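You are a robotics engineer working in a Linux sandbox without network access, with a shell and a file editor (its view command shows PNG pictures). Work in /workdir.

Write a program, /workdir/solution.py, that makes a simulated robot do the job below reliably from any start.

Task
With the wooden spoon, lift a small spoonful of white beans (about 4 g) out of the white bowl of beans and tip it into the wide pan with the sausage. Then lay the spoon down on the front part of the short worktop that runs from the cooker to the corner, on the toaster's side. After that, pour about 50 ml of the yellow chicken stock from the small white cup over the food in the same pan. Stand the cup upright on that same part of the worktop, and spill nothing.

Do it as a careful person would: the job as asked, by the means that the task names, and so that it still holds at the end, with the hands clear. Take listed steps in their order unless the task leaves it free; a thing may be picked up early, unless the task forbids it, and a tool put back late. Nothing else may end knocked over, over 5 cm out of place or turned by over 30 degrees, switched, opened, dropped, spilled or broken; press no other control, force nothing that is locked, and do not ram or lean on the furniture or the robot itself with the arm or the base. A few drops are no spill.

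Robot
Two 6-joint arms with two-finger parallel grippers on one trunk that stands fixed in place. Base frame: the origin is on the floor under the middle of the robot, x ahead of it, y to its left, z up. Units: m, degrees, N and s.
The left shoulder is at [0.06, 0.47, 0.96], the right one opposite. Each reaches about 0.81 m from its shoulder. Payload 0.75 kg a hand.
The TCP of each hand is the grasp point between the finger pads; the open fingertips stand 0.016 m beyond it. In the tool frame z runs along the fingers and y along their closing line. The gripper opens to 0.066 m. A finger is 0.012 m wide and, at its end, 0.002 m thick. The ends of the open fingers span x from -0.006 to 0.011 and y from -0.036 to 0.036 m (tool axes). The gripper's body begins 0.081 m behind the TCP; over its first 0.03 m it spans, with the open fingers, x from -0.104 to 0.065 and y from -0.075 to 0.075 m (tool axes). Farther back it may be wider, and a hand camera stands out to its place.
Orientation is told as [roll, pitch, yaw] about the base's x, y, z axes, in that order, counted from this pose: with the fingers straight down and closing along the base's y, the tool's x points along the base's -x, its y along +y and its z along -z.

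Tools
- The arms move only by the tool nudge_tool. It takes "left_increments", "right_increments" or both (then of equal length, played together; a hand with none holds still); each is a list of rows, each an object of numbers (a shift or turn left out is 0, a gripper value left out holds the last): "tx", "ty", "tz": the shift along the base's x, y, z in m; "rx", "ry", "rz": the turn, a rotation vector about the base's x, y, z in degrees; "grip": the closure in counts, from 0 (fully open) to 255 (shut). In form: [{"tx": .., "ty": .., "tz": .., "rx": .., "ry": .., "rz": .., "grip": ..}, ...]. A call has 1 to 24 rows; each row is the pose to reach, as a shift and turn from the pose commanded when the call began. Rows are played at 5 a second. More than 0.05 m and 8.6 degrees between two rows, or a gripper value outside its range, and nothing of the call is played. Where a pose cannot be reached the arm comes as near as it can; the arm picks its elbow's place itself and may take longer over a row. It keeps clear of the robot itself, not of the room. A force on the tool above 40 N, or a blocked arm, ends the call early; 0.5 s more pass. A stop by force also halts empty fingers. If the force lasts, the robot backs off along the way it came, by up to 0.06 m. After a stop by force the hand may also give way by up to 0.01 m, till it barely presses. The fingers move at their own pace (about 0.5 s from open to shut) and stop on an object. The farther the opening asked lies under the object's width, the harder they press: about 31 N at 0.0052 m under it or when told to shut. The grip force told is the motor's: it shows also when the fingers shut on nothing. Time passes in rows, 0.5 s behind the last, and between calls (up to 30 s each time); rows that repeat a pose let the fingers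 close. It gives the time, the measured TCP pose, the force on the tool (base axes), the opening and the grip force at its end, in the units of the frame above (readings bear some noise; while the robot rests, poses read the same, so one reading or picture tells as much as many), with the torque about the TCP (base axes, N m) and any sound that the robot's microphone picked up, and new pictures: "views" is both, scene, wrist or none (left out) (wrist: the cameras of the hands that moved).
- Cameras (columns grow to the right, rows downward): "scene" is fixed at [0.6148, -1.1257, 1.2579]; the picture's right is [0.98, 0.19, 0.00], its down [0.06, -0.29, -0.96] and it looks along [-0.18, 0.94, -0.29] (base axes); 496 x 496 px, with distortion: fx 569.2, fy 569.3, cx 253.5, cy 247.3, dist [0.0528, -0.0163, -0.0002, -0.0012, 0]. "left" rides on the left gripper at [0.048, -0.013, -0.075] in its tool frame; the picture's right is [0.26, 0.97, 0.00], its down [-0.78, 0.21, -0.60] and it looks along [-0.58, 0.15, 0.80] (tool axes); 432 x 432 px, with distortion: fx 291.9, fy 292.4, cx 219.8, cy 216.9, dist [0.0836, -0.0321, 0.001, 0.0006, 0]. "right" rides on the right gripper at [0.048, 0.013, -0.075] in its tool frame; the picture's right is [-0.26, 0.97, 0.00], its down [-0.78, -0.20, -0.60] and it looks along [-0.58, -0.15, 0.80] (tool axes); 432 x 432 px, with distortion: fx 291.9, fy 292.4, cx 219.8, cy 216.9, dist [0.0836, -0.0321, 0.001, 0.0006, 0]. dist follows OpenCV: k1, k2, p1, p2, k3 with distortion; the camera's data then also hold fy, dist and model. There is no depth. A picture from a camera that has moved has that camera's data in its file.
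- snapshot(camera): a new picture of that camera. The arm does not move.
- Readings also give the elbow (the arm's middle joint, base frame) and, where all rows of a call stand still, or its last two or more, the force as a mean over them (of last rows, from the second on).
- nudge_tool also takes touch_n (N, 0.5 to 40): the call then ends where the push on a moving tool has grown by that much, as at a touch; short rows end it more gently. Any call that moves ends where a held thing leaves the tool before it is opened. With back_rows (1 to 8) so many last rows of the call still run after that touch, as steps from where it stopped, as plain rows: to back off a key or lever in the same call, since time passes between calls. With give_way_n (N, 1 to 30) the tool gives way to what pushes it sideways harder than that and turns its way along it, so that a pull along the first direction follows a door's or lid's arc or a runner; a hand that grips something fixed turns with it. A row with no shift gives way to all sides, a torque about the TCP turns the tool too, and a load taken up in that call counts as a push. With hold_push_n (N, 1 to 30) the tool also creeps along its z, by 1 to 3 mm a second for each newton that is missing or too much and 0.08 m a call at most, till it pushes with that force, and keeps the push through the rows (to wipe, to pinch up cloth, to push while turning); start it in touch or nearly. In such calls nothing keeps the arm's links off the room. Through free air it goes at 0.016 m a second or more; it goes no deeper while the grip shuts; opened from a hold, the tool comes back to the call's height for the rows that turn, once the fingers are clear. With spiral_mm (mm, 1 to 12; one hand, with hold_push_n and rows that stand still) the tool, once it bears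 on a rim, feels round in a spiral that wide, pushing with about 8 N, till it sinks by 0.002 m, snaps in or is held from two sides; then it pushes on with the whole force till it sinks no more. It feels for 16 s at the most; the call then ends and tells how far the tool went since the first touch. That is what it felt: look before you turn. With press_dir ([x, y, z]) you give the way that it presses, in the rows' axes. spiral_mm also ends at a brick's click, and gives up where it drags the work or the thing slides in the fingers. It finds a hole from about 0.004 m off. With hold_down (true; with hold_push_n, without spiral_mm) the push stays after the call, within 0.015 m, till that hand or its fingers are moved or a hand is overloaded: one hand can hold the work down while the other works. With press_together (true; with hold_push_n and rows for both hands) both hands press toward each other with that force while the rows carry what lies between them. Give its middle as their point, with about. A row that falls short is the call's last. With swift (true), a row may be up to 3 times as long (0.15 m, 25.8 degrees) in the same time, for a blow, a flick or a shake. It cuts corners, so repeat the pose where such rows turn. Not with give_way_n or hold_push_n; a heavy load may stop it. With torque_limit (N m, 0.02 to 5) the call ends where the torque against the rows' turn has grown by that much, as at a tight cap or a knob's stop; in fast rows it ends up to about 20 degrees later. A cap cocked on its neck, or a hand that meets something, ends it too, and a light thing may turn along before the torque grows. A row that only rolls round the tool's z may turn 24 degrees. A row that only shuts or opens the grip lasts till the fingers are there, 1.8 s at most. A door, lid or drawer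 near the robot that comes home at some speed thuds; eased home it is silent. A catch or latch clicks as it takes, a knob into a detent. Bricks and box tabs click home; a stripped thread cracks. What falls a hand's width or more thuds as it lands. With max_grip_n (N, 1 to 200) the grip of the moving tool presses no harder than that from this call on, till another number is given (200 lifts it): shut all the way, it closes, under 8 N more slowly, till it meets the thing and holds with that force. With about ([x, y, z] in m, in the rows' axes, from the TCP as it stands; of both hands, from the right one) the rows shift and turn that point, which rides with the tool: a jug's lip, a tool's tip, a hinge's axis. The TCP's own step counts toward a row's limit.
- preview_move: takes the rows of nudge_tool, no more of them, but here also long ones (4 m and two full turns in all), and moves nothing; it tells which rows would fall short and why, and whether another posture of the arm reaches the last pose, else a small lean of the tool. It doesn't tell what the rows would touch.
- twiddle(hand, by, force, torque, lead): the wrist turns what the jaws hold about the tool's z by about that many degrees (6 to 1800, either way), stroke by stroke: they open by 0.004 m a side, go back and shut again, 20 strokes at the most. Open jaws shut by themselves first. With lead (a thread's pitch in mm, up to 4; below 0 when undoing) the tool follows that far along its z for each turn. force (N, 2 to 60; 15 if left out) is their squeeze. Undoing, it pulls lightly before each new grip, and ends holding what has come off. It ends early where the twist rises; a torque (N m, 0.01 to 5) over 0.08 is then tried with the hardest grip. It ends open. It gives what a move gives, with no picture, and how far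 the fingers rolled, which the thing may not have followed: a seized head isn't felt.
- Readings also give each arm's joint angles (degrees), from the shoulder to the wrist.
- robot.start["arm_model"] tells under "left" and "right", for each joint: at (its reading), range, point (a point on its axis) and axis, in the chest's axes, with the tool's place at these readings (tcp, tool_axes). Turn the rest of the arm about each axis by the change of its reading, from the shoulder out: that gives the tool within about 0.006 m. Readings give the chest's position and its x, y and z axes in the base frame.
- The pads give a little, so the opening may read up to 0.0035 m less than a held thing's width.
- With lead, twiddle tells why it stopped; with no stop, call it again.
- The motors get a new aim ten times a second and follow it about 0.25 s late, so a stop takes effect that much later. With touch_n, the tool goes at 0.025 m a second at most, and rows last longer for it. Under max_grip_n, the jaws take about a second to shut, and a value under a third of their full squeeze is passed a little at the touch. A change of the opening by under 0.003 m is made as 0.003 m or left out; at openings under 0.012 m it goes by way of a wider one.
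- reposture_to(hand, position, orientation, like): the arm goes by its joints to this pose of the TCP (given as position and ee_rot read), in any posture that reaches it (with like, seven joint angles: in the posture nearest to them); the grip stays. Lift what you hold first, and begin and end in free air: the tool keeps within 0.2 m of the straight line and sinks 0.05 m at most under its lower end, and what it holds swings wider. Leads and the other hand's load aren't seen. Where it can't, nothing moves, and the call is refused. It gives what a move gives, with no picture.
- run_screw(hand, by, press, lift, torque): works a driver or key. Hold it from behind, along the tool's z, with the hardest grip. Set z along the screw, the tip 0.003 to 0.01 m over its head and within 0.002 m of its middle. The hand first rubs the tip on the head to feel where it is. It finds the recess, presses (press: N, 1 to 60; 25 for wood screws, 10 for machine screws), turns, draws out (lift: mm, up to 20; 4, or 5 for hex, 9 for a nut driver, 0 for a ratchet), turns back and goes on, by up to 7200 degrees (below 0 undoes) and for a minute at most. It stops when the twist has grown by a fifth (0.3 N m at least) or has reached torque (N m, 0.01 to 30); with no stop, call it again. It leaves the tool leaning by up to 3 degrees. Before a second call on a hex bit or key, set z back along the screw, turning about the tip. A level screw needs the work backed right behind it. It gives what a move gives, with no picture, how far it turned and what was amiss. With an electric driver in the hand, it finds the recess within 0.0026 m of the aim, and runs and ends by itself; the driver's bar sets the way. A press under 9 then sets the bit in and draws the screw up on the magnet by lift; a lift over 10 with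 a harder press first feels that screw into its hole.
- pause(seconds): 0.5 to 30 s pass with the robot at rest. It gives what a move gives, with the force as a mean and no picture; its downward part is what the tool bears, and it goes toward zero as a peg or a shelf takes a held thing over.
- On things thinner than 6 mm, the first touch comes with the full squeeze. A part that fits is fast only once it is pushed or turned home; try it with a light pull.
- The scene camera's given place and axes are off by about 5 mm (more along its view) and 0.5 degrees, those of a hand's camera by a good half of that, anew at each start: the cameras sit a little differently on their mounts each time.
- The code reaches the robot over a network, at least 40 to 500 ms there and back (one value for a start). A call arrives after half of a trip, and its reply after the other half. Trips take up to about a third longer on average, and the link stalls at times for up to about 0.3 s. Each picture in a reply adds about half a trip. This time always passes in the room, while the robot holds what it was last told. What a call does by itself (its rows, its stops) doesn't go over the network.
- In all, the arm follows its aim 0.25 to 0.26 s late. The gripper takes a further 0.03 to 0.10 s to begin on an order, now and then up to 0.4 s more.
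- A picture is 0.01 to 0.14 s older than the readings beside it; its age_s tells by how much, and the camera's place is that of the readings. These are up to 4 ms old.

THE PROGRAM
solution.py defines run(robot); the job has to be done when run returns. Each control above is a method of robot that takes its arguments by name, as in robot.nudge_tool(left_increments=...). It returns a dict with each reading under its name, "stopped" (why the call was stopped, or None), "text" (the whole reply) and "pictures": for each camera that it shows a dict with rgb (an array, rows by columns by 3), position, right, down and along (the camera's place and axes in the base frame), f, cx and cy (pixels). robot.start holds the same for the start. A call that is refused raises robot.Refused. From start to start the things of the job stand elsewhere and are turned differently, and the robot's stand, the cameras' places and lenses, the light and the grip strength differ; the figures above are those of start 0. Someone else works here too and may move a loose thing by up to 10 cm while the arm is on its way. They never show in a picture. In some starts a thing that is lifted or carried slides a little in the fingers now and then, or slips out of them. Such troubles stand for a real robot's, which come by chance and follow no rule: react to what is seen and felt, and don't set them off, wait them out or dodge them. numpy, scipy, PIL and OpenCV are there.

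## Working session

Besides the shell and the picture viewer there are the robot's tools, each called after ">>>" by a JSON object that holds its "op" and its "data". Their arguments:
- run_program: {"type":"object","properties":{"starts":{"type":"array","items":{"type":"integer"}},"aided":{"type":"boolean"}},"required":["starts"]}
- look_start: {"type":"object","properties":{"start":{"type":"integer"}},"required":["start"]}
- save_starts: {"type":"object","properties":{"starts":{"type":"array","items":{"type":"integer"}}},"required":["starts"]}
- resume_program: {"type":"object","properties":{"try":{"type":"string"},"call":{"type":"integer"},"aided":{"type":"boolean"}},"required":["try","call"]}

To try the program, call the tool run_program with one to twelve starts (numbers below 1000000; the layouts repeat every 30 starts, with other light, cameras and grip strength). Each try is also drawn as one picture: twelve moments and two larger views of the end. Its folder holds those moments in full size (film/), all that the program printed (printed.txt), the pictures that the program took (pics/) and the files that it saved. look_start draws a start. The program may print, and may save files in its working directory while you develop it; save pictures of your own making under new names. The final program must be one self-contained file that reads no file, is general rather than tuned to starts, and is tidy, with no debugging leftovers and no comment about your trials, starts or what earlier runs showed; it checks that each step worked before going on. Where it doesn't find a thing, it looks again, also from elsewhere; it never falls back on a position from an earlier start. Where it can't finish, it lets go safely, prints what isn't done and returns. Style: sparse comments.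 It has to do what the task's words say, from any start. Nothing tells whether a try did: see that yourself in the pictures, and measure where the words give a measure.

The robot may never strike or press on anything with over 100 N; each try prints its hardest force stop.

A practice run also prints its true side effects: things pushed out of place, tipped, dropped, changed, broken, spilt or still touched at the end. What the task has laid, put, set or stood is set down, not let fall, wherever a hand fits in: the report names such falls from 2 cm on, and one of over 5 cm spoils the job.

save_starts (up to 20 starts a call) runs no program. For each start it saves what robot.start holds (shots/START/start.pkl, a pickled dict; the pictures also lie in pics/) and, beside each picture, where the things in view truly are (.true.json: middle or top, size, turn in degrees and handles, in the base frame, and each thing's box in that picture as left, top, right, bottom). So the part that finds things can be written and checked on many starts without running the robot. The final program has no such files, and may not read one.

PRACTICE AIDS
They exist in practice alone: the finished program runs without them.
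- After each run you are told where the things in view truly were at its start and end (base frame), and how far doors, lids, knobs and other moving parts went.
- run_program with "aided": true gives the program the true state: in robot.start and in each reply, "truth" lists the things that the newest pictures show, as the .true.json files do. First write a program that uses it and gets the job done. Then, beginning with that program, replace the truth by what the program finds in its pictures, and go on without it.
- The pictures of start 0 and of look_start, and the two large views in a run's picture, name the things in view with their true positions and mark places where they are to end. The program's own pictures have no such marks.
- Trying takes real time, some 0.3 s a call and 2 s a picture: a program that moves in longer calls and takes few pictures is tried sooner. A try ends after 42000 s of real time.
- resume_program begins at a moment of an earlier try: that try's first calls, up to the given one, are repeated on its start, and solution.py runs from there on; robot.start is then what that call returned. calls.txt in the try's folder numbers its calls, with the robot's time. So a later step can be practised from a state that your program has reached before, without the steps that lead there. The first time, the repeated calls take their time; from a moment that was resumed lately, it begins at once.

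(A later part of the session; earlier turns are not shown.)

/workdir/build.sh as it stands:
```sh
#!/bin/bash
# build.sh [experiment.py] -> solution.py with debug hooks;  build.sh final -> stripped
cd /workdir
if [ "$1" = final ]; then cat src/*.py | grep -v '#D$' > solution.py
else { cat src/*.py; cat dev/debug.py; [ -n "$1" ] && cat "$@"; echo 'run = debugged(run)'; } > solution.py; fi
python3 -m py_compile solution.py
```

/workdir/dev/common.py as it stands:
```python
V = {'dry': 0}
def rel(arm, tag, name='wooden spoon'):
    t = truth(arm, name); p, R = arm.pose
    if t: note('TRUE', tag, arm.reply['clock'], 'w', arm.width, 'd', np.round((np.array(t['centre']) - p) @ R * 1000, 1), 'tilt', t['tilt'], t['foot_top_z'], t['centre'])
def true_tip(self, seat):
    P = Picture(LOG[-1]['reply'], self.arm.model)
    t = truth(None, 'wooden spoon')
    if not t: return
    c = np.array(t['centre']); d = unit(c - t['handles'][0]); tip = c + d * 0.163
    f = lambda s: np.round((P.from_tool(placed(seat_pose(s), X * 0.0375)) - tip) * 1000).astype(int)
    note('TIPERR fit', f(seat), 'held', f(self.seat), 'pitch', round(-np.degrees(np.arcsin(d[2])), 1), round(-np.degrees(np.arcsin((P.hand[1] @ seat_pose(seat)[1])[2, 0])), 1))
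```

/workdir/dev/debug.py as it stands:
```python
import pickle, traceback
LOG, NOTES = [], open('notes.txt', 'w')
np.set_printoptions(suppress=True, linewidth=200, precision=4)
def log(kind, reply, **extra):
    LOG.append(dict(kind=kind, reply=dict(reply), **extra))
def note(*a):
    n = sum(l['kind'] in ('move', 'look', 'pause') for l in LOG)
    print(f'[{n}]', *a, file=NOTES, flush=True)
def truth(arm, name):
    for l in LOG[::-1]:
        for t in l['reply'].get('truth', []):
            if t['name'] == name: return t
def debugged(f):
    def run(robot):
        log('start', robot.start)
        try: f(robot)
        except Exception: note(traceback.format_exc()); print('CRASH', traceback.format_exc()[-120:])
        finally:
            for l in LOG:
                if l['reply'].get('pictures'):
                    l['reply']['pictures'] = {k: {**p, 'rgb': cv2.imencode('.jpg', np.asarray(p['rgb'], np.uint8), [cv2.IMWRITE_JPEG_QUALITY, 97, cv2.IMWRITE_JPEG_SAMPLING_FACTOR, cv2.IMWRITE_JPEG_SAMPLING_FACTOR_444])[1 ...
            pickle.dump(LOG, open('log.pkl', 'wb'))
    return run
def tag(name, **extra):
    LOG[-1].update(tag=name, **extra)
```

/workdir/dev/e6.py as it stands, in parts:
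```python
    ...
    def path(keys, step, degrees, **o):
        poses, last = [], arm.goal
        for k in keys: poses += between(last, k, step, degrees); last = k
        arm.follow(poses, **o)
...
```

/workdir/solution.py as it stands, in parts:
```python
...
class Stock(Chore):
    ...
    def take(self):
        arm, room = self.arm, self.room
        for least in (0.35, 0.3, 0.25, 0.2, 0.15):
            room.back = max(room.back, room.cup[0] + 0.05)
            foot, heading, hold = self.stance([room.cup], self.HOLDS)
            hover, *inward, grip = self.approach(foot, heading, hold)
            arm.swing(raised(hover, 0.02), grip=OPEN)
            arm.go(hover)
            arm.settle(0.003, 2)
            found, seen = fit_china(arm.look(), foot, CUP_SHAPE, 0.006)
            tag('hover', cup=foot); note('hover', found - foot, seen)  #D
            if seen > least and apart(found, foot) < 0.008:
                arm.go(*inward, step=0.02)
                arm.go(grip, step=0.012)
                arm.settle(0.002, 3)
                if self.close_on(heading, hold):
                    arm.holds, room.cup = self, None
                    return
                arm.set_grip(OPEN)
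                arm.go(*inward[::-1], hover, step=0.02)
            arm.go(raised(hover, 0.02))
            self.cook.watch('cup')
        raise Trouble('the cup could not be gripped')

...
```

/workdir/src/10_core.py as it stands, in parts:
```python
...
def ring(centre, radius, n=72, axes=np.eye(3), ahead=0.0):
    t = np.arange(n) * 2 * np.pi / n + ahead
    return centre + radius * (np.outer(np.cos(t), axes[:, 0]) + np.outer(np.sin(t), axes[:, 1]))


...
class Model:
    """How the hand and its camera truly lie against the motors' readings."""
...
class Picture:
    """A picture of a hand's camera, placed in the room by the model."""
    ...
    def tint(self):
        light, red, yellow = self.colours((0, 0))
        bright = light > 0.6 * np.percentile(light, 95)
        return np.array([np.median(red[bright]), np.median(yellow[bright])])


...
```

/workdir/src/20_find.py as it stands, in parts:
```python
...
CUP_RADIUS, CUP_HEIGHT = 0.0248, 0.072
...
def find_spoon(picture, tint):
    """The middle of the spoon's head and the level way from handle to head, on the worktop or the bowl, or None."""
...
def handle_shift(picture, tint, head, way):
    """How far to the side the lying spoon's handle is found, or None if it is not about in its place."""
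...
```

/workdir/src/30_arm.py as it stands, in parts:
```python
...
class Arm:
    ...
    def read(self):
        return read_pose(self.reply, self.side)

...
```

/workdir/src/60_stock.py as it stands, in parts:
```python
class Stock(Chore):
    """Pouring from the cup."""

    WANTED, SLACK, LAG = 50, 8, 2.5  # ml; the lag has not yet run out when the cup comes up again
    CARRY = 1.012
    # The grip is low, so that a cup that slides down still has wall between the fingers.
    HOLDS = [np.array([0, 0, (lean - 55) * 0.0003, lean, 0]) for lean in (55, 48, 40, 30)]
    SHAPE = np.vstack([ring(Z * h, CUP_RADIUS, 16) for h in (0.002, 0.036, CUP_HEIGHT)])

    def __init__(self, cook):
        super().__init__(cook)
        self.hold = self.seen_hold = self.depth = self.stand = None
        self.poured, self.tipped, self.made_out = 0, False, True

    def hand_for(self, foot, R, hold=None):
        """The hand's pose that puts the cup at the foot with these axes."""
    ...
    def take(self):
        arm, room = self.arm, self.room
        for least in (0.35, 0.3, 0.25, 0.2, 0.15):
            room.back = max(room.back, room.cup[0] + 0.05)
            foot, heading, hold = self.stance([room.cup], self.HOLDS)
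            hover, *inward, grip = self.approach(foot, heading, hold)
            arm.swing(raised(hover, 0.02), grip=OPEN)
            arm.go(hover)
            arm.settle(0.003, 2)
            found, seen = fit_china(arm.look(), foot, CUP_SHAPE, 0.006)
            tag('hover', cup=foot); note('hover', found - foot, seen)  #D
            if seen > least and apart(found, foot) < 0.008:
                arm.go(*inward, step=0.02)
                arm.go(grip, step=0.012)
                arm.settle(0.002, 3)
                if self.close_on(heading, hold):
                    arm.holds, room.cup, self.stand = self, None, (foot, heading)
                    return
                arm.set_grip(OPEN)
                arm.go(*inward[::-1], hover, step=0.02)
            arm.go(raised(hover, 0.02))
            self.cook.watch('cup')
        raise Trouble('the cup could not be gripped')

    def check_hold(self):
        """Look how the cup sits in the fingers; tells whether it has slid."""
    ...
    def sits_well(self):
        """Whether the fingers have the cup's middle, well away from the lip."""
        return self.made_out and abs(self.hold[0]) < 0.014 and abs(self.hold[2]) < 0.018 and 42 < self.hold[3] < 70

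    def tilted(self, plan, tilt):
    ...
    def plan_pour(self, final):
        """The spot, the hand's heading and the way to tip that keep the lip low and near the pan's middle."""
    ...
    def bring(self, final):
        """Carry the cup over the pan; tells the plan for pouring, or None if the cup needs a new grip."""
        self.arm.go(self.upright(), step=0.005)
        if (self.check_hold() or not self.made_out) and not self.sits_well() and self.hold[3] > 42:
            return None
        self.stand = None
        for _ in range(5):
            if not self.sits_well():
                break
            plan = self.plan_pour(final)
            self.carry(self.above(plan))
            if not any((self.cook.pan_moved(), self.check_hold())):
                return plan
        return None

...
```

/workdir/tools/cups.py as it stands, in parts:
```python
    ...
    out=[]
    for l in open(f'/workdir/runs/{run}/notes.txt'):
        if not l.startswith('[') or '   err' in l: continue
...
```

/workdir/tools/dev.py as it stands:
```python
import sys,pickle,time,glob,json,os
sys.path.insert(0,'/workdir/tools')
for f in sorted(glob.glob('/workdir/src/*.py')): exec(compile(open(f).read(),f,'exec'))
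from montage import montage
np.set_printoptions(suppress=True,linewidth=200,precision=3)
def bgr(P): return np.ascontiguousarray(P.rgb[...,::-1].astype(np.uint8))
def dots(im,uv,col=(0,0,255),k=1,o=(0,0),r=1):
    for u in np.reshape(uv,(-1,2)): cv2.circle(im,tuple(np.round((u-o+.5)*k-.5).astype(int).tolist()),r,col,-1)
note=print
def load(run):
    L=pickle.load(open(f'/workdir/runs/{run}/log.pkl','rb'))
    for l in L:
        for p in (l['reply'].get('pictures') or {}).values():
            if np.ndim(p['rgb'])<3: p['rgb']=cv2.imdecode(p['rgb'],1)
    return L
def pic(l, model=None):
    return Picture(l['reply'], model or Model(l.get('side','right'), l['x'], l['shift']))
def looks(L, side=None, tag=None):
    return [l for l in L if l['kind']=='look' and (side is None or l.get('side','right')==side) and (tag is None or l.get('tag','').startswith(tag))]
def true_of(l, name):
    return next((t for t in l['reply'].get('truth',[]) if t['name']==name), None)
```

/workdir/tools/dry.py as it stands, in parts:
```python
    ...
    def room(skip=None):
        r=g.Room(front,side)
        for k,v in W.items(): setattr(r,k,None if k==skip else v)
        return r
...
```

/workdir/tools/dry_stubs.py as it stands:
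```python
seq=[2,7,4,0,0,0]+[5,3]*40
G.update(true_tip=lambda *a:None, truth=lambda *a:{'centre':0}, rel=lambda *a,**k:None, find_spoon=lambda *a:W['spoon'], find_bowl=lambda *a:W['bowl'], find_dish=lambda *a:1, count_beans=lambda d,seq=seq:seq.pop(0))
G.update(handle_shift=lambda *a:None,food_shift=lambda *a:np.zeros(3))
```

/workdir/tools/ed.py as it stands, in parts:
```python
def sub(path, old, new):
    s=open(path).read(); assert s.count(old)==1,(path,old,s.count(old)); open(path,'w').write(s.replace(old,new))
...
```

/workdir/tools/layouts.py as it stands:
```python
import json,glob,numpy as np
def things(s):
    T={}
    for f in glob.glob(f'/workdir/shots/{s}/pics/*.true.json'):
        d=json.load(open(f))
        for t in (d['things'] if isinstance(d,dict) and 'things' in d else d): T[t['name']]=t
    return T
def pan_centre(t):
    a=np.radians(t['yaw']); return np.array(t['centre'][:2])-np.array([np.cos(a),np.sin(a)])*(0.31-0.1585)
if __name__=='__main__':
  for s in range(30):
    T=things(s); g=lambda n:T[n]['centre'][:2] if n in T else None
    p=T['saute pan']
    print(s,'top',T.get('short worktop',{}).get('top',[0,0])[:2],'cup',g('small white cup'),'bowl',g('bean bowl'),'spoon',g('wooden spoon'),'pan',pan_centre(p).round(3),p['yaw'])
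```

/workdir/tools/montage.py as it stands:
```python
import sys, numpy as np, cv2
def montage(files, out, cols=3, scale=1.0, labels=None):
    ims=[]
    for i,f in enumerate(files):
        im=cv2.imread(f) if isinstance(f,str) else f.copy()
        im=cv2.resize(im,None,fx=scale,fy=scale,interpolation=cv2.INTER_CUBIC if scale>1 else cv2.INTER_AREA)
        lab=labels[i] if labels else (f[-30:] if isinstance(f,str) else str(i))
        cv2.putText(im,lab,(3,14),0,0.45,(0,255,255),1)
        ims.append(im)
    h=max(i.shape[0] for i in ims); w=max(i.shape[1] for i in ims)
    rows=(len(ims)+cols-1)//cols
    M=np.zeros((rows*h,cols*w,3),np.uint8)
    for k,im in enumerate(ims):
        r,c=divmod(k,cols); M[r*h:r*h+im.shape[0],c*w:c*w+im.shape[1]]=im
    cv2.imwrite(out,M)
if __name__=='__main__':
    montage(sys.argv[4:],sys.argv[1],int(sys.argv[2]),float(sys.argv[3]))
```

```bash
cd /workdir && cat tools/ed.py && cat > /tmp/e.py <<'EOF'
exec(open('tools/ed.py').read())
sub(S, """                    arm.holds, room.cup, self.stand = self, None, (foot, heading)
                    return
""", """                    arm.holds, room.cup = self, None
                    self.stand = (foot, heading) if hold[3] > self.LEAST_LEAN else None
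                    return
""")
sub(S, """        if (self.check_hold() or not self.made_out) and not self.sits_well() and self.hold[3] > 42:
            return None
        self.stand = None
        for _ in range(5):
            if not self.sits_well():
                break
            plan = self.plan_pour(final)
""", """        self.check_hold()
        for _ in range(5):
            if not self.sits_well():
                break
            plan, self.stand = self.plan_pour(final), None
""")
sub(S, """        return self.made_out and abs(self.hold[0]) < 0.014 and abs(self.hold[2]) < 0.018 and 42 < self.hold[3] < 70
""", """        ahead, _, up, lean, _ = self.hold
        return self.made_out and abs(ahead) < 0.014 and abs(up) < 0.018 and self.LEAST_LEAN < lean < 70
""")
sub(S, """    SHAPE = np.vstack([ring(Z * h, CUP_RADIUS, 16)""", """    LEAST_LEAN = 42  # a steeper hand cannot pour, but can fetch the cup to a freer place
    SHAPE = np.vstack([ring(Z * h, CUP_RADIUS, 16)""")
EOF
python3 /tmp/e.py && ./build.sh dev/common.py && cat tools/dry.py | head -120
```

```text
def sub(path, old, new):
    s=open(path).read(); assert s.count(old)==1,(path,old,s.count(old)); open(path,'w').write(s.replace(old,new))
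def between(path, a, b, new):
    s=open(path).read(); i=s.index(a); j=s.index(b,i) if b else len(s); open(path,'w').write(s[:i]+new+s[j:])
import glob
C,F,H,N,U,R,A,J,B,S,M=[glob.glob(f'/workdir/src/{n}_*.py')[0] for n in (10,20,22,23,24,26,30,40,50,60,70)]
"""dry.py [-m] LAYOUTS : run solution.py against a kinematic mock, perception stubbed by the truth"""
import sys, os, io, re, traceback, pickle, multiprocessing as mp
sys.path.insert(0,'/workdir/tools')
from layouts import things
import numpy as np
def one(arg):
    s, seed = arg
    os.makedirs(f'/tmp/dry/{s}_{seed}',exist_ok=True); os.chdir(f'/tmp/dry/{s}_{seed}')
    G={'__name__':'sol'}; exec(compile(open('/workdir/solution.py').read().replace('run = debugged(run)',''),'solution.py','exec'),G)
    import cv2; cv2.setNumThreads(1)
    g=type('g',(),{k:staticmethod(v) if callable(v) and not isinstance(v,type) else v for k,v in G.items() if not k.startswith('__')})
    T=things(s); rng=np.random.default_rng(seed*100+s); TOP=g.TOP
    start=pickle.load(open(f'/workdir/shots/{s}/start.pkl','rb'))
    sp=T['wooden spoon']; c=np.array(sp['centre']); way=g.unit((c-sp['handles'][0])*[1,1,0])
    p=T['saute pan']; c2=np.array(p['centre']); d=g.unit((np.array(p['handles'][0])-c2)*[1,1,0])
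    ph=T.get('phone'); front=(T['short worktop']['top'][0]-0.17) if 'short worktop' in T else (0.35 if s in(16,19) else 0.30); side=(T['short worktop']['top'][1]+0.255) if 'short worktop' in T else -0.135
    W=dict(spoon=(g.at_height(c+way*0.1255,TOP+0.011),way),bowl=g.at_height(T['bean bowl']['centre'],TOP),cup=g.at_height(T['small white cup']['centre'],TOP),pan=g.at_height(c2-d*0.111,0.944))
    def room(skip=None):
        r=g.Room(front,side)
        for k,v in W.items(): setattr(r,k,None if k==skip else v)
        return r
    if seed:
        k=['spoon','bowl','cup','pan'][seed%4]
        for _ in range(500):
            sh=g.level(rng.uniform(0,360))*rng.uniform(0.04,0.1)
            if k=='spoon': new=(W[k][0]+sh,way); pts=new[0]+np.vstack([np.outer(np.linspace(-.29,.03,20),way),g.ring(np.zeros(3),0.026,8)])
            else: new=W[k]+sh; pts=g.ring(new,{'bowl':.073,'cup':.025,'pan':.157}[k],24)
            if k=='pan':
                if new[1]-0.157>side and new[0]-0.157>front-0.03: W[k]=new; break
            elif room(k).sunk(np.vstack([pts,g.middle(new)]),0.008)<=0 and pts[:,0].min()>front and pts[:,1].max()<side: W[k]=new; break
    off=np.r_[rng.normal(0,[.5,.6,2.5,1,2.5]),0,0,rng.normal(0,[.003,.002,.003,.004])]
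    class Robot:
        class Refused(Exception): pass
        def __init__(s): s.start=start; s.r={k:v for k,v in start.items()}; s.worst=(-1,None); s.rows=0; s.calls=0; s.held=None
        def nudge_tool(s,**k):
            side='right' if 'right_increments' in k else 'left'; rows=k[side+'_increments']; assert 1<=len(rows)<=24
            p0,R0=g.read_pose(s.r,side); last=np.zeros(6); s.r=dict(s.r); s.calls+=1
            for r in rows:
                v=np.array([r[n] for n in('tx','ty','tz','rx','ry','rz')]); s.rows+=1
                assert np.linalg.norm((v-last)[:3])<=0.05 and np.linalg.norm(g.rotvec(g.spin(v[3:])@g.spin(last[3:]).T))<=8.6,'row too long'; last=v
                if 'grip' in r:
                    w=0.066*(1-r['grip']/255); tp=M[side].true(p0,R0)[0]
                    if r['grip']>230 and side=='right':
                        s.held=s.held or ('cup' if g.apart(tp,W['cup'])<0.03 else 'spoon'); w=0.043 if s.held=='cup' else 0.006 if tp[2]>0.95 else 0.009
                    elif side=='right' and s.held and (w>0.03 or s.held=='cup'):
                        if s.held=='cup': W['cup']=g.at_height(g.placed(M[side].true(p0,R0),g.GRIP_POINT),TOP)
                        else: R=M[side].true(p0,R0)[1]; wy=g.unit(-R[:,0]*[1,1,0]); W['spoon']=(g.at_height(tp+wy*0.11,TOP+0.011),wy)
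                        s.held=None
                    s.r[side+'_width']=w
                pose=M[side].true(p0+v[:3],g.spin(v[3:])@R0)
                if s.held=='cup' and side=='right' and abs(pose[1][2,1])>0.3: S['poured']=True
                sk=room(s.held).sunk(g.placed(pose,g.hand_shape(s.r[side+'_width'])),0.0,['spoon'] if pose[0][2]<0.945 else ['bowl'] if g.apart(pose[0],W['bowl'])<0.045 else [])
                if sk>s.worst[0]: s.worst=(round(float(sk),3),[f.name for f in traceback.extract_stack() if f.filename=='solution.py'][1:-1])
            s.r[side+'_position']=(p0+v[:3]).tolist(); s.r[side+'_ee_rot']=g.Rotation.from_matrix(g.spin(v[3:])@R0@g.DOWN.T).as_euler('xyz',degrees=True).tolist()
            s.r.update(stopped=None,text='',truth=[]); return s.r
        def snapshot(s,camera):
            s.calls+=1; p,R=g.read_pose(s.r,camera); p0,R0=g.read_pose(start,camera); l=dict(start['pictures'][camera]); D=R@R0.T
            l['position']=p+D@(np.array(l['position'])-p0)
            for k in('right','down','along'): l[k]=D@l[k]
            return {'pictures':{camera:l}}
        def pause(s,seconds): return s.r
    M={'right':g.Model('right',off),'left':g.Model('left')}; S={}; R=Robot()
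    def visible(P,pt): u=P.project(pt); return (u>15).all() and (u<417).all()
    for k in W: G['FINDERS'][k]=lambda P,t,k=k: W[k] if visible(P,g.middle(W[k])) else None
    G.update(calibrate_joints=lambda *a:(M['right'],8),calibrate_fingers=lambda p,m:m,find_edges=lambda *a:(front,side),
        headroom=lambda *a:0.049 if S.get('poured') else 0.015, fit_china=lambda P,gs,shape,*a:(W['cup' if shape is G['CUP_SHAPE'] else 'bowl'],0.8),
        fit_hold=lambda P,h,*a:(np.array(h,float),0.7),fit_seat=lambda P,t,h,*a:(np.array(h,float),0.7),bean_level=lambda *a:0.955,find_food=lambda *a:W['pan'],log=lambda *a,**k:None,tag=lambda *a,**k:None,print=lambda *a,**k:print(*a,**k) if k else out.append(' '.join(map(str,a))))
    if os.path.exists('/workdir/tools/dry_stubs.py'): exec(open('/workdir/tools/dry_stubs.py').read(),{**globals(),**locals()})
    G['note']('WORLD',{k:np.round((g.middle(v) if k!='spoon' else v[0])[:2]-[front,side],3).tolist() for k,v in W.items()},round(front,3),round(side,3))
    out=[]; G['FRICTION'][:]=0
    try: G['run'](R); res='ok'
    except Exception as e: res=repr(e)+' '+str([(f.name,f.lineno) for f in traceback.extract_tb(e.__traceback__)][2:])
    notes=open('notes.txt').read() if os.path.exists('notes.txt') else ''
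    return s,seed,res,R.worst,R.rows,R.calls,notes,out
if __name__=='__main__':
    seeds=eval(sys.argv[2]) if len(sys.argv)>2 else [0]; pat=sys.argv[3] if len(sys.argv)>3 else None
    with mp.Pool() as pool: Rs=pool.map(one,[(s,k) for k in seeds for s in eval(sys.argv[1])],1)
    bad=0; groups={}
    for s,seed,res,worst,rows,calls,notes,out in Rs:
        extra=[re.sub(r'np.float64\(([^)]*)\)',r'\1',l) for l in notes.split('\n') if pat and re.search(pat,l)]
        extra=[re.sub(r'(\.\d{3})\d+',r'\1',l[l.index(']')+2:]) for l in extra]
        extra=list(dict.fromkeys(extra))
        fail=res!='ok' or worst[0]>0 or any('not done' in o.lower() for o in out); bad+=fail
        if fail or extra: groups.setdefault(' '.join(map(str,[res[:250],worst if worst[0]>0 else '',[o[:200] for o in out if 'not done' in o.lower()] or '',*extra])),[]).append(f'{s}' + (f'.{seed}' if seed else ''))
    for k,v in list(groups.items())[:32]: print(','.join(v),k)
    print(len(Rs),'runs',bad,'bad; rows',np.mean([r[4] for r in Rs]).round(),'calls',np.mean([r[5] for r in Rs]).round())
```

```bash
cd /workdir && cat tools/show.py; cat tools/showseat.py; ls runs | tail -22; cat tools/brief.py
```

```text
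import sys; exec(open('/workdir/tools/dev.py').read())
ims=[]
for a in sys.argv[1:]:
    if not a.isdigit(): L=load(a); continue
    l=L[int(a)]; im=bgr(pic(l)); cv2.putText(im,a+' '+l.get('tag',''),(3,425),0,0.5,(255,255,255),1); ims.append(im)
k=min(4,len(ims))
while len(ims)%k: ims.append(0*ims[0])
cv2.imwrite('/workdir/view/a.png',np.vstack([np.hstack(ims[i:i+k]) for i in range(0,len(ims),k)]))
import sys; exec(open('/workdir/tools/dev.py').read())
note=lambda *a:None
L=load(sys.argv[1]); tint=Picture(L[0]['reply'],Model('right')).tint()
ims=[]
for n in map(int,sys.argv[2:]):
    l=L[n]; P=pic(l); seat,seen=fit_seat(P,tint,l['seat'])
    im=bgr(P); on,_,vis=held_outline(P,seat[None]); dots(im,on[0][vis[0]],(0,255,0),r=1)
    cv2.putText(im,f'{n} {seen:.2f} '+str(np.round(seat*[1000,1000,1000,1,1,1]).astype(int)),(3,425),0,0.5,(255,255,255),1); ims.append(im)
while len(ims)%4: ims.append(0*ims[0])
cv2.imwrite('/workdir/view/a.png',np.vstack([np.hstack(ims[i:i+4]) for i in range(0,len(ims),4)]))
029_start85
029_start9
030_start120
030_start121
030_start122
030_start135
030_start136
030_start143
030_start145
030_start148
031_start123
031_start124
031_start125
031_start126
031_start127
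031_start128
031_start129
031_start130
031_start131
031_start132
031_start133
031_start143
import sys,re,glob,os,time
for run in [r for a in sys.argv[1:] for r in sorted(glob.glob(f'/workdir/runs/{a}*'))]:
    out=[]
    if not os.path.exists(run+'/notes.txt'): continue
    for l in open(run+'/notes.txt'):
        if not l.startswith('[') or '   err' in l: continue
        n=l[1:l.index(']')]; b=re.sub(r'np.float\d+','',l[l.index(']')+2:].strip()); v=[float(x) for x in re.findall(r'-?\d+\.?\d*(?:e-?\d+)?',b)]
        if b.startswith('V '): out.append(re.sub(r"[ ']",'',b[2:]))
        elif b.startswith('COUNT'): out.append((f'D{v[0]:.0f}' if 'True' in b else '')+f's{v[1]:.0f}={v[2]:.0f}')
        elif b.startswith('rest'): out.append('R')
        elif b.startswith('TIP '): out.append('TIP')
        elif b.startswith('LAID'): out.append('LAID')
        elif b.startswith('PLAN'): out.append(f'pour{v[0]:.0f}off{v[1]*1000:.0f}')
        elif b.startswith('RESULT') and v[0]: out.append(f'{v[0]:.1f}ml')
        elif b.startswith(('SETBACK','Trace','RESET')): out.append(f'<{n} {b.replace("SETBACK ","").replace("(right hand): the held thing","")[:30]}>')
    print(os.path.basename(run),f"{(os.path.getmtime(run+'/notes.txt')-os.path.getmtime(run+'/solution.py'))/60:.0f}min",' '.join(out))
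```

```bash
cd /workdir && time OMP_NUM_THREADS=1 python3 tools/dry.py 'range(30)' '[0]' SETBACK; cat tools/dev.py; grep -n "spoon 0" runs/031_start124/notes.txt
```

```text
30 runs 0 bad; rows 1036.0 calls 164.0
import sys,pickle,time,glob,json,os
sys.path.insert(0,'/workdir/tools')
for f in sorted(glob.glob('/workdir/src/*.py')): exec(compile(open(f).read(),f,'exec'))
from montage import montage
np.set_printoptions(suppress=True,linewidth=200,precision=3)
def bgr(P): return np.ascontiguousarray(P.rgb[...,::-1].astype(np.uint8))
def dots(im,uv,col=(0,0,255),k=1,o=(0,0),r=1):
    for u in np.reshape(uv,(-1,2)): cv2.circle(im,tuple(np.round((u-o+.5)*k-.5).astype(int).tolist()),r,col,-1)
note=print
def load(run):
    L=pickle.load(open(f'/workdir/runs/{run}/log.pkl','rb'))
    for l in L:
        for p in (l['reply'].get('pictures') or {}).values():
            if np.ndim(p['rgb'])<3: p['rgb']=cv2.imdecode(p['rgb'],1)
    return L
def pic(l, model=None):
    return Picture(l['reply'], model or Model(l.get('side','right'), l['x'], l['shift']))
def looks(L, side=None, tag=None):
    return [l for l in L if l['kind']=='look' and (side is None or l.get('side','right')==side) and (tag is None or l.get('tag','').startswith(tag))]
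def true_of(l, name):
    return next((t for t in l['reply'].get('truth',[]) if t['name']==name), None)
26:[30] spoon 0.11 [-0.0007 -0.0001  0.    ] [-0.0003 -0.      0.    ]
28:[32] spoon 0.07 [0.0002 0.0002 0.    ] [-0.0002 -0.      0.    ]
30:[34] spoon 0.025 [0.0001 0.001  0.    ] [-0.0001 -0.      0.    ]
50:[52] spoon 0.11 [-0.0002 -0.      0.    ] [-0.0002 -0.      0.    ]
52:[54] spoon 0.07 [-0.0001  0.0003  0.    ] [-0.0002 -0.      0.    ]
54:[56] spoon 0.025 None [-0.0049 -0.0001  0.    ]
75:[75] spoon 0.11 [-0.0002 -0.0001  0.    ] [-0.0002 -0.      0.    ]
77:[77] spoon 0.07 [-0.      0.0007  0.    ] [-0.0003 -0.      0.    ]
80:[80] spoon 0.025 [-0.0001  0.0001  0.    ] [-0.0004 -0.      0.    ]
real	0m27.849s
user	0m53.028s
sys	0m0.471s
```

```bash
cd /workdir && cat > tools/shiftstat.py <<'EOF'
import sys; exec(open('/workdir/tools/dev.py').read())
note=lambda *a:None
from collections import Counter
c=Counter()
for run in [os.path.basename(r) for a in sys.argv[1:] for r in sorted(glob.glob(f'/workdir/runs/{a}*'))]:
    if not os.path.exists(f'/workdir/runs/{run}/log.pkl'): continue
    L=load(run); tint=Picture(L[0]['reply'],Model('right')).tint(); last=None
    hs={int(l[1:l.index(']')]):l.split()[2] for l in open(f'/workdir/runs/{run}/notes.txt') if '] spoon 0.' in l}
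    for n,l in enumerate(L):
        if l.get('tag')!='spoon': continue
        P=pic(l); f=find_spoon(P,tint)
        if n in hs and last is not None:
            s=handle_shift(P,tint,*last); moved=None if f is None else np.linalg.norm(f[0]-last[0])>0.01
            c[(hs[n],moved,s is not None)]+=1
            if moved is not False or s is None: print(run,n,hs[n],moved,s)
            if moved is False:
                for d in (-0.04,-0.025,0.025,0.04):
                    c[(hs[n],'axial',d,handle_shift(P,tint,f[0]+f[1]*d,f[1]) is not None)]+=1
        last=f or last
for k in sorted(c,key=str): print(k,c[k])
EOF
python3 tools/shiftstat.py 030 031
```

```text
030_start120 31 0.11 False [-0. -0.  0.]
030_start120 34 0.07 False [-0.001 -0.     0.   ]
030_start120 36 0.025 False [-0. -0.  0.]
030_start121 31 0.11 False [ 0.  0. -0.]
030_start121 33 0.07 False [-0. -0.  0.]
030_start121 36 0.025 False [-0. -0.  0.]
030_start122 30 0.11 False [ 0.  0. -0.]
030_start122 32 0.07 False [-0. -0.  0.]
030_start122 34 0.025 False [-0. -0.  0.]
030_start135 30 0.11 False [ 0.  0. -0.]
030_start135 32 0.07 False [-0. -0.  0.]
030_start135 34 0.025 False [ 0.  0. -0.]
030_start136 30 0.11 False [ 0.  0. -0.]
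030_start136 32 0.07 False [ 0.  0. -0.]
030_start136 34 0.025 False [ 0.  0. -0.]
030_start143 30 0.11 False [-0. -0.  0.]
030_start143 32 0.07 False [-0. -0.  0.]
030_start143 34 0.025 True None
030_start143 41 0.11 False [-0. -0.  0.]
030_start143 44 0.07 False [-0. -0.  0.]
030_start143 46 0.025 False [-0. -0.  0.]
030_start143 68 0.11 False [-0. -0.  0.]
030_start143 70 0.07 False [-0. -0.  0.]
030_start143 72 0.025 False [-0. -0.  0.]
030_start143 95 0.11 False [-0. -0.  0.]
030_start143 97 0.07 False [-0. -0.  0.]
030_start143 99 0.025 False [-0. -0.  0.]
030_start143 293 0.11 False [-0. -0.  0.]
030_start143 296 0.07 False [-0. -0.  0.]
030_start143 298 0.025 False [-0. -0.  0.]
030_start143 596 0.11 False [ 0.  0. -0.]
030_start143 598 0.07 False [ 0.  0. -0.]
030_start143 600 0.025 False [ 0.  0. -0.]
030_start143 622 0.11 False [-0. -0.  0.]
030_start143 624 0.07 False [-0.001 -0.     0.   ]
030_start143 626 0.025 False [ 0.  0. -0.]
030_start143 1241 0.11 False [-0. -0.  0.]
030_start143 1243 0.07 False [ 0.  0. -0.]
030_start143 1245 0.025 False [-0. -0.  0.]
030_start145 30 0.11 False [ 0.  0. -0.]
030_start145 33 0.07 False [-0. -0.  0.]
030_start145 36 0.025 False [-0. -0.  0.]
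030_start148 31 0.11 False [ 0.  0. -0.]
030_start148 34 0.07 False [ 0.  0. -0.]
030_start148 36 0.025 False [ 0.  0. -0.]
030_start148 146 0.11 False [-0. -0.  0.]
030_start148 148 0.07 False [ 0.  0. -0.]
030_start148 150 0.025 False [-0.001 -0.     0.   ]
030_start148 203 0.11 False [ 0. -0. -0.]
030_start148 205 0.07 False [-0.  0.  0.]
030_start148 207 0.025 False [-0.  0.  0.]
031_start123 30 0.11 False [ 0.  0. -0.]
031_start123 32 0.07 False [-0. -0.  0.]
031_start123 34 0.025 False [-0. -0.  0.]
031_start124 30 0.11 False [-0. -0.  0.]
031_start124 32 0.07 False [-0. -0.  0.]
031_start124 34 0.025 False [-0. -0.  0.]
031_start124 52 0.11 False [-0. -0.  0.]
031_start124 54 0.07 False [-0. -0.  0.]
031_start124 56 0.025 None None
031_start124 75 0.11 False [-0. -0.  0.]
031_start124 77 0.07 False [-0. -0.  0.]
031_start124 80 0.025 False [-0. -0.  0.]
031_start125 30 0.11 False [-0. -0.  0.]
031_start125 32 0.07 False [-0. -0.  0.]
031_start125 34 0.025 False [-0. -0.  0.]
031_start126 30 0.11 False [ 0.  0. -0.]
031_start126 32 0.07 False [ 0.  0. -0.]
031_start126 34 0.025 False [-0. -0.  0.]
031_start127 30 0.11 False [ 0.  0. -0.]
031_start127 32 0.07 True None
031_start127 39 0.11 False [ 0.  0. -0.]
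031_start127 41 0.07 False [-0. -0.  0.]
031_start127 44 0.025 False [-0. -0.  0.]
031_start128 30 0.11 False [-0. -0.  0.]
031_start128 32 0.07 False [-0. -0.  0.]
031_start128 35 0.025 False [-0. -0.  0.]
031_start129 30 0.11 False [-0.001  0.     0.   ]
031_start129 32 0.07 False [-0.  0.  0.]
031_start129 34 0.025 False [-0.001  0.     0.   ]
031_start130 30 0.11 False [ 0.  0. -0.]
031_start130 32 0.07 False [-0. -0.  0.]
031_start130 34 0.025 True None
031_start130 41 0.11 False [-0. -0.  0.]
031_start130 43 0.07 False [-0. -0.  0.]
031_start130 46 0.025 False [ 0.  0. -0.]
031_start131 30 0.11 False [ 0.  0. -0.]
031_start131 32 0.07 False [-0. -0.  0.]
031_start131 34 0.025 False [ 0.  0. -0.]
031_start132 30 0.11 False [-0. -0.  0.]
031_start132 32 0.07 False [-0. -0.  0.]
031_start132 34 0.025 False [ 0.  0. -0.]
031_start133 30 0.11 False [-0. -0.  0.]
031_start133 32 0.07 False [-0. -0.  0.]
031_start133 34 0.025 False [-0. -0.  0.]
031_start143 30 0.11 False [-0. -0.  0.]
031_start143 32 0.07 False [-0. -0.  0.]
031_start143 34 0.025 None None
031_start143 41 0.11 False [ 0. -0. -0.]
031_start143 44 0.07 False [ 0. -0. -0.]
031_start143 46 0.025 False [-0.  0.  0.]
('0.025', None, False) 2
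('0.025', np.False_, True) 29
('0.025', np.True_, False) 2
('0.07', np.False_, True) 33
('0.07', np.True_, False) 1
('0.11', np.False_, True) 34
```

```bash
cd /workdir && sed -i 's/else np.linalg.norm(f\[0\]-last\[0\])>0.01/else bool(np.linalg.norm(f[0]-last[0])>0.01)/' tools/shiftstat.py && python3 tools/shiftstat.py 031 | tail -22; ./build.sh dev/common.py; cp -r src src_bak_032
```

```text
031_start124 56 0.025 None None
031_start127 32 0.07 True None
031_start130 34 0.025 True None
031_start143 34 0.025 None None
('0.025', 'axial', -0.025, False) 13
('0.025', 'axial', -0.04, False) 13
('0.025', 'axial', 0.025, False) 13
('0.025', 'axial', 0.04, False) 13
('0.025', False, True) 13
('0.025', None, False) 2
('0.025', True, False) 1
('0.07', 'axial', -0.025, False) 16
('0.07', 'axial', -0.04, False) 16
('0.07', 'axial', 0.025, False) 16
('0.07', 'axial', 0.04, False) 16
('0.07', False, True) 16
('0.07', True, False) 1
('0.11', 'axial', -0.025, False) 17
('0.11', 'axial', -0.04, False) 17
('0.11', 'axial', 0.025, False) 17
('0.11', 'axial', 0.04, False) 17
('0.11', False, True) 17
```

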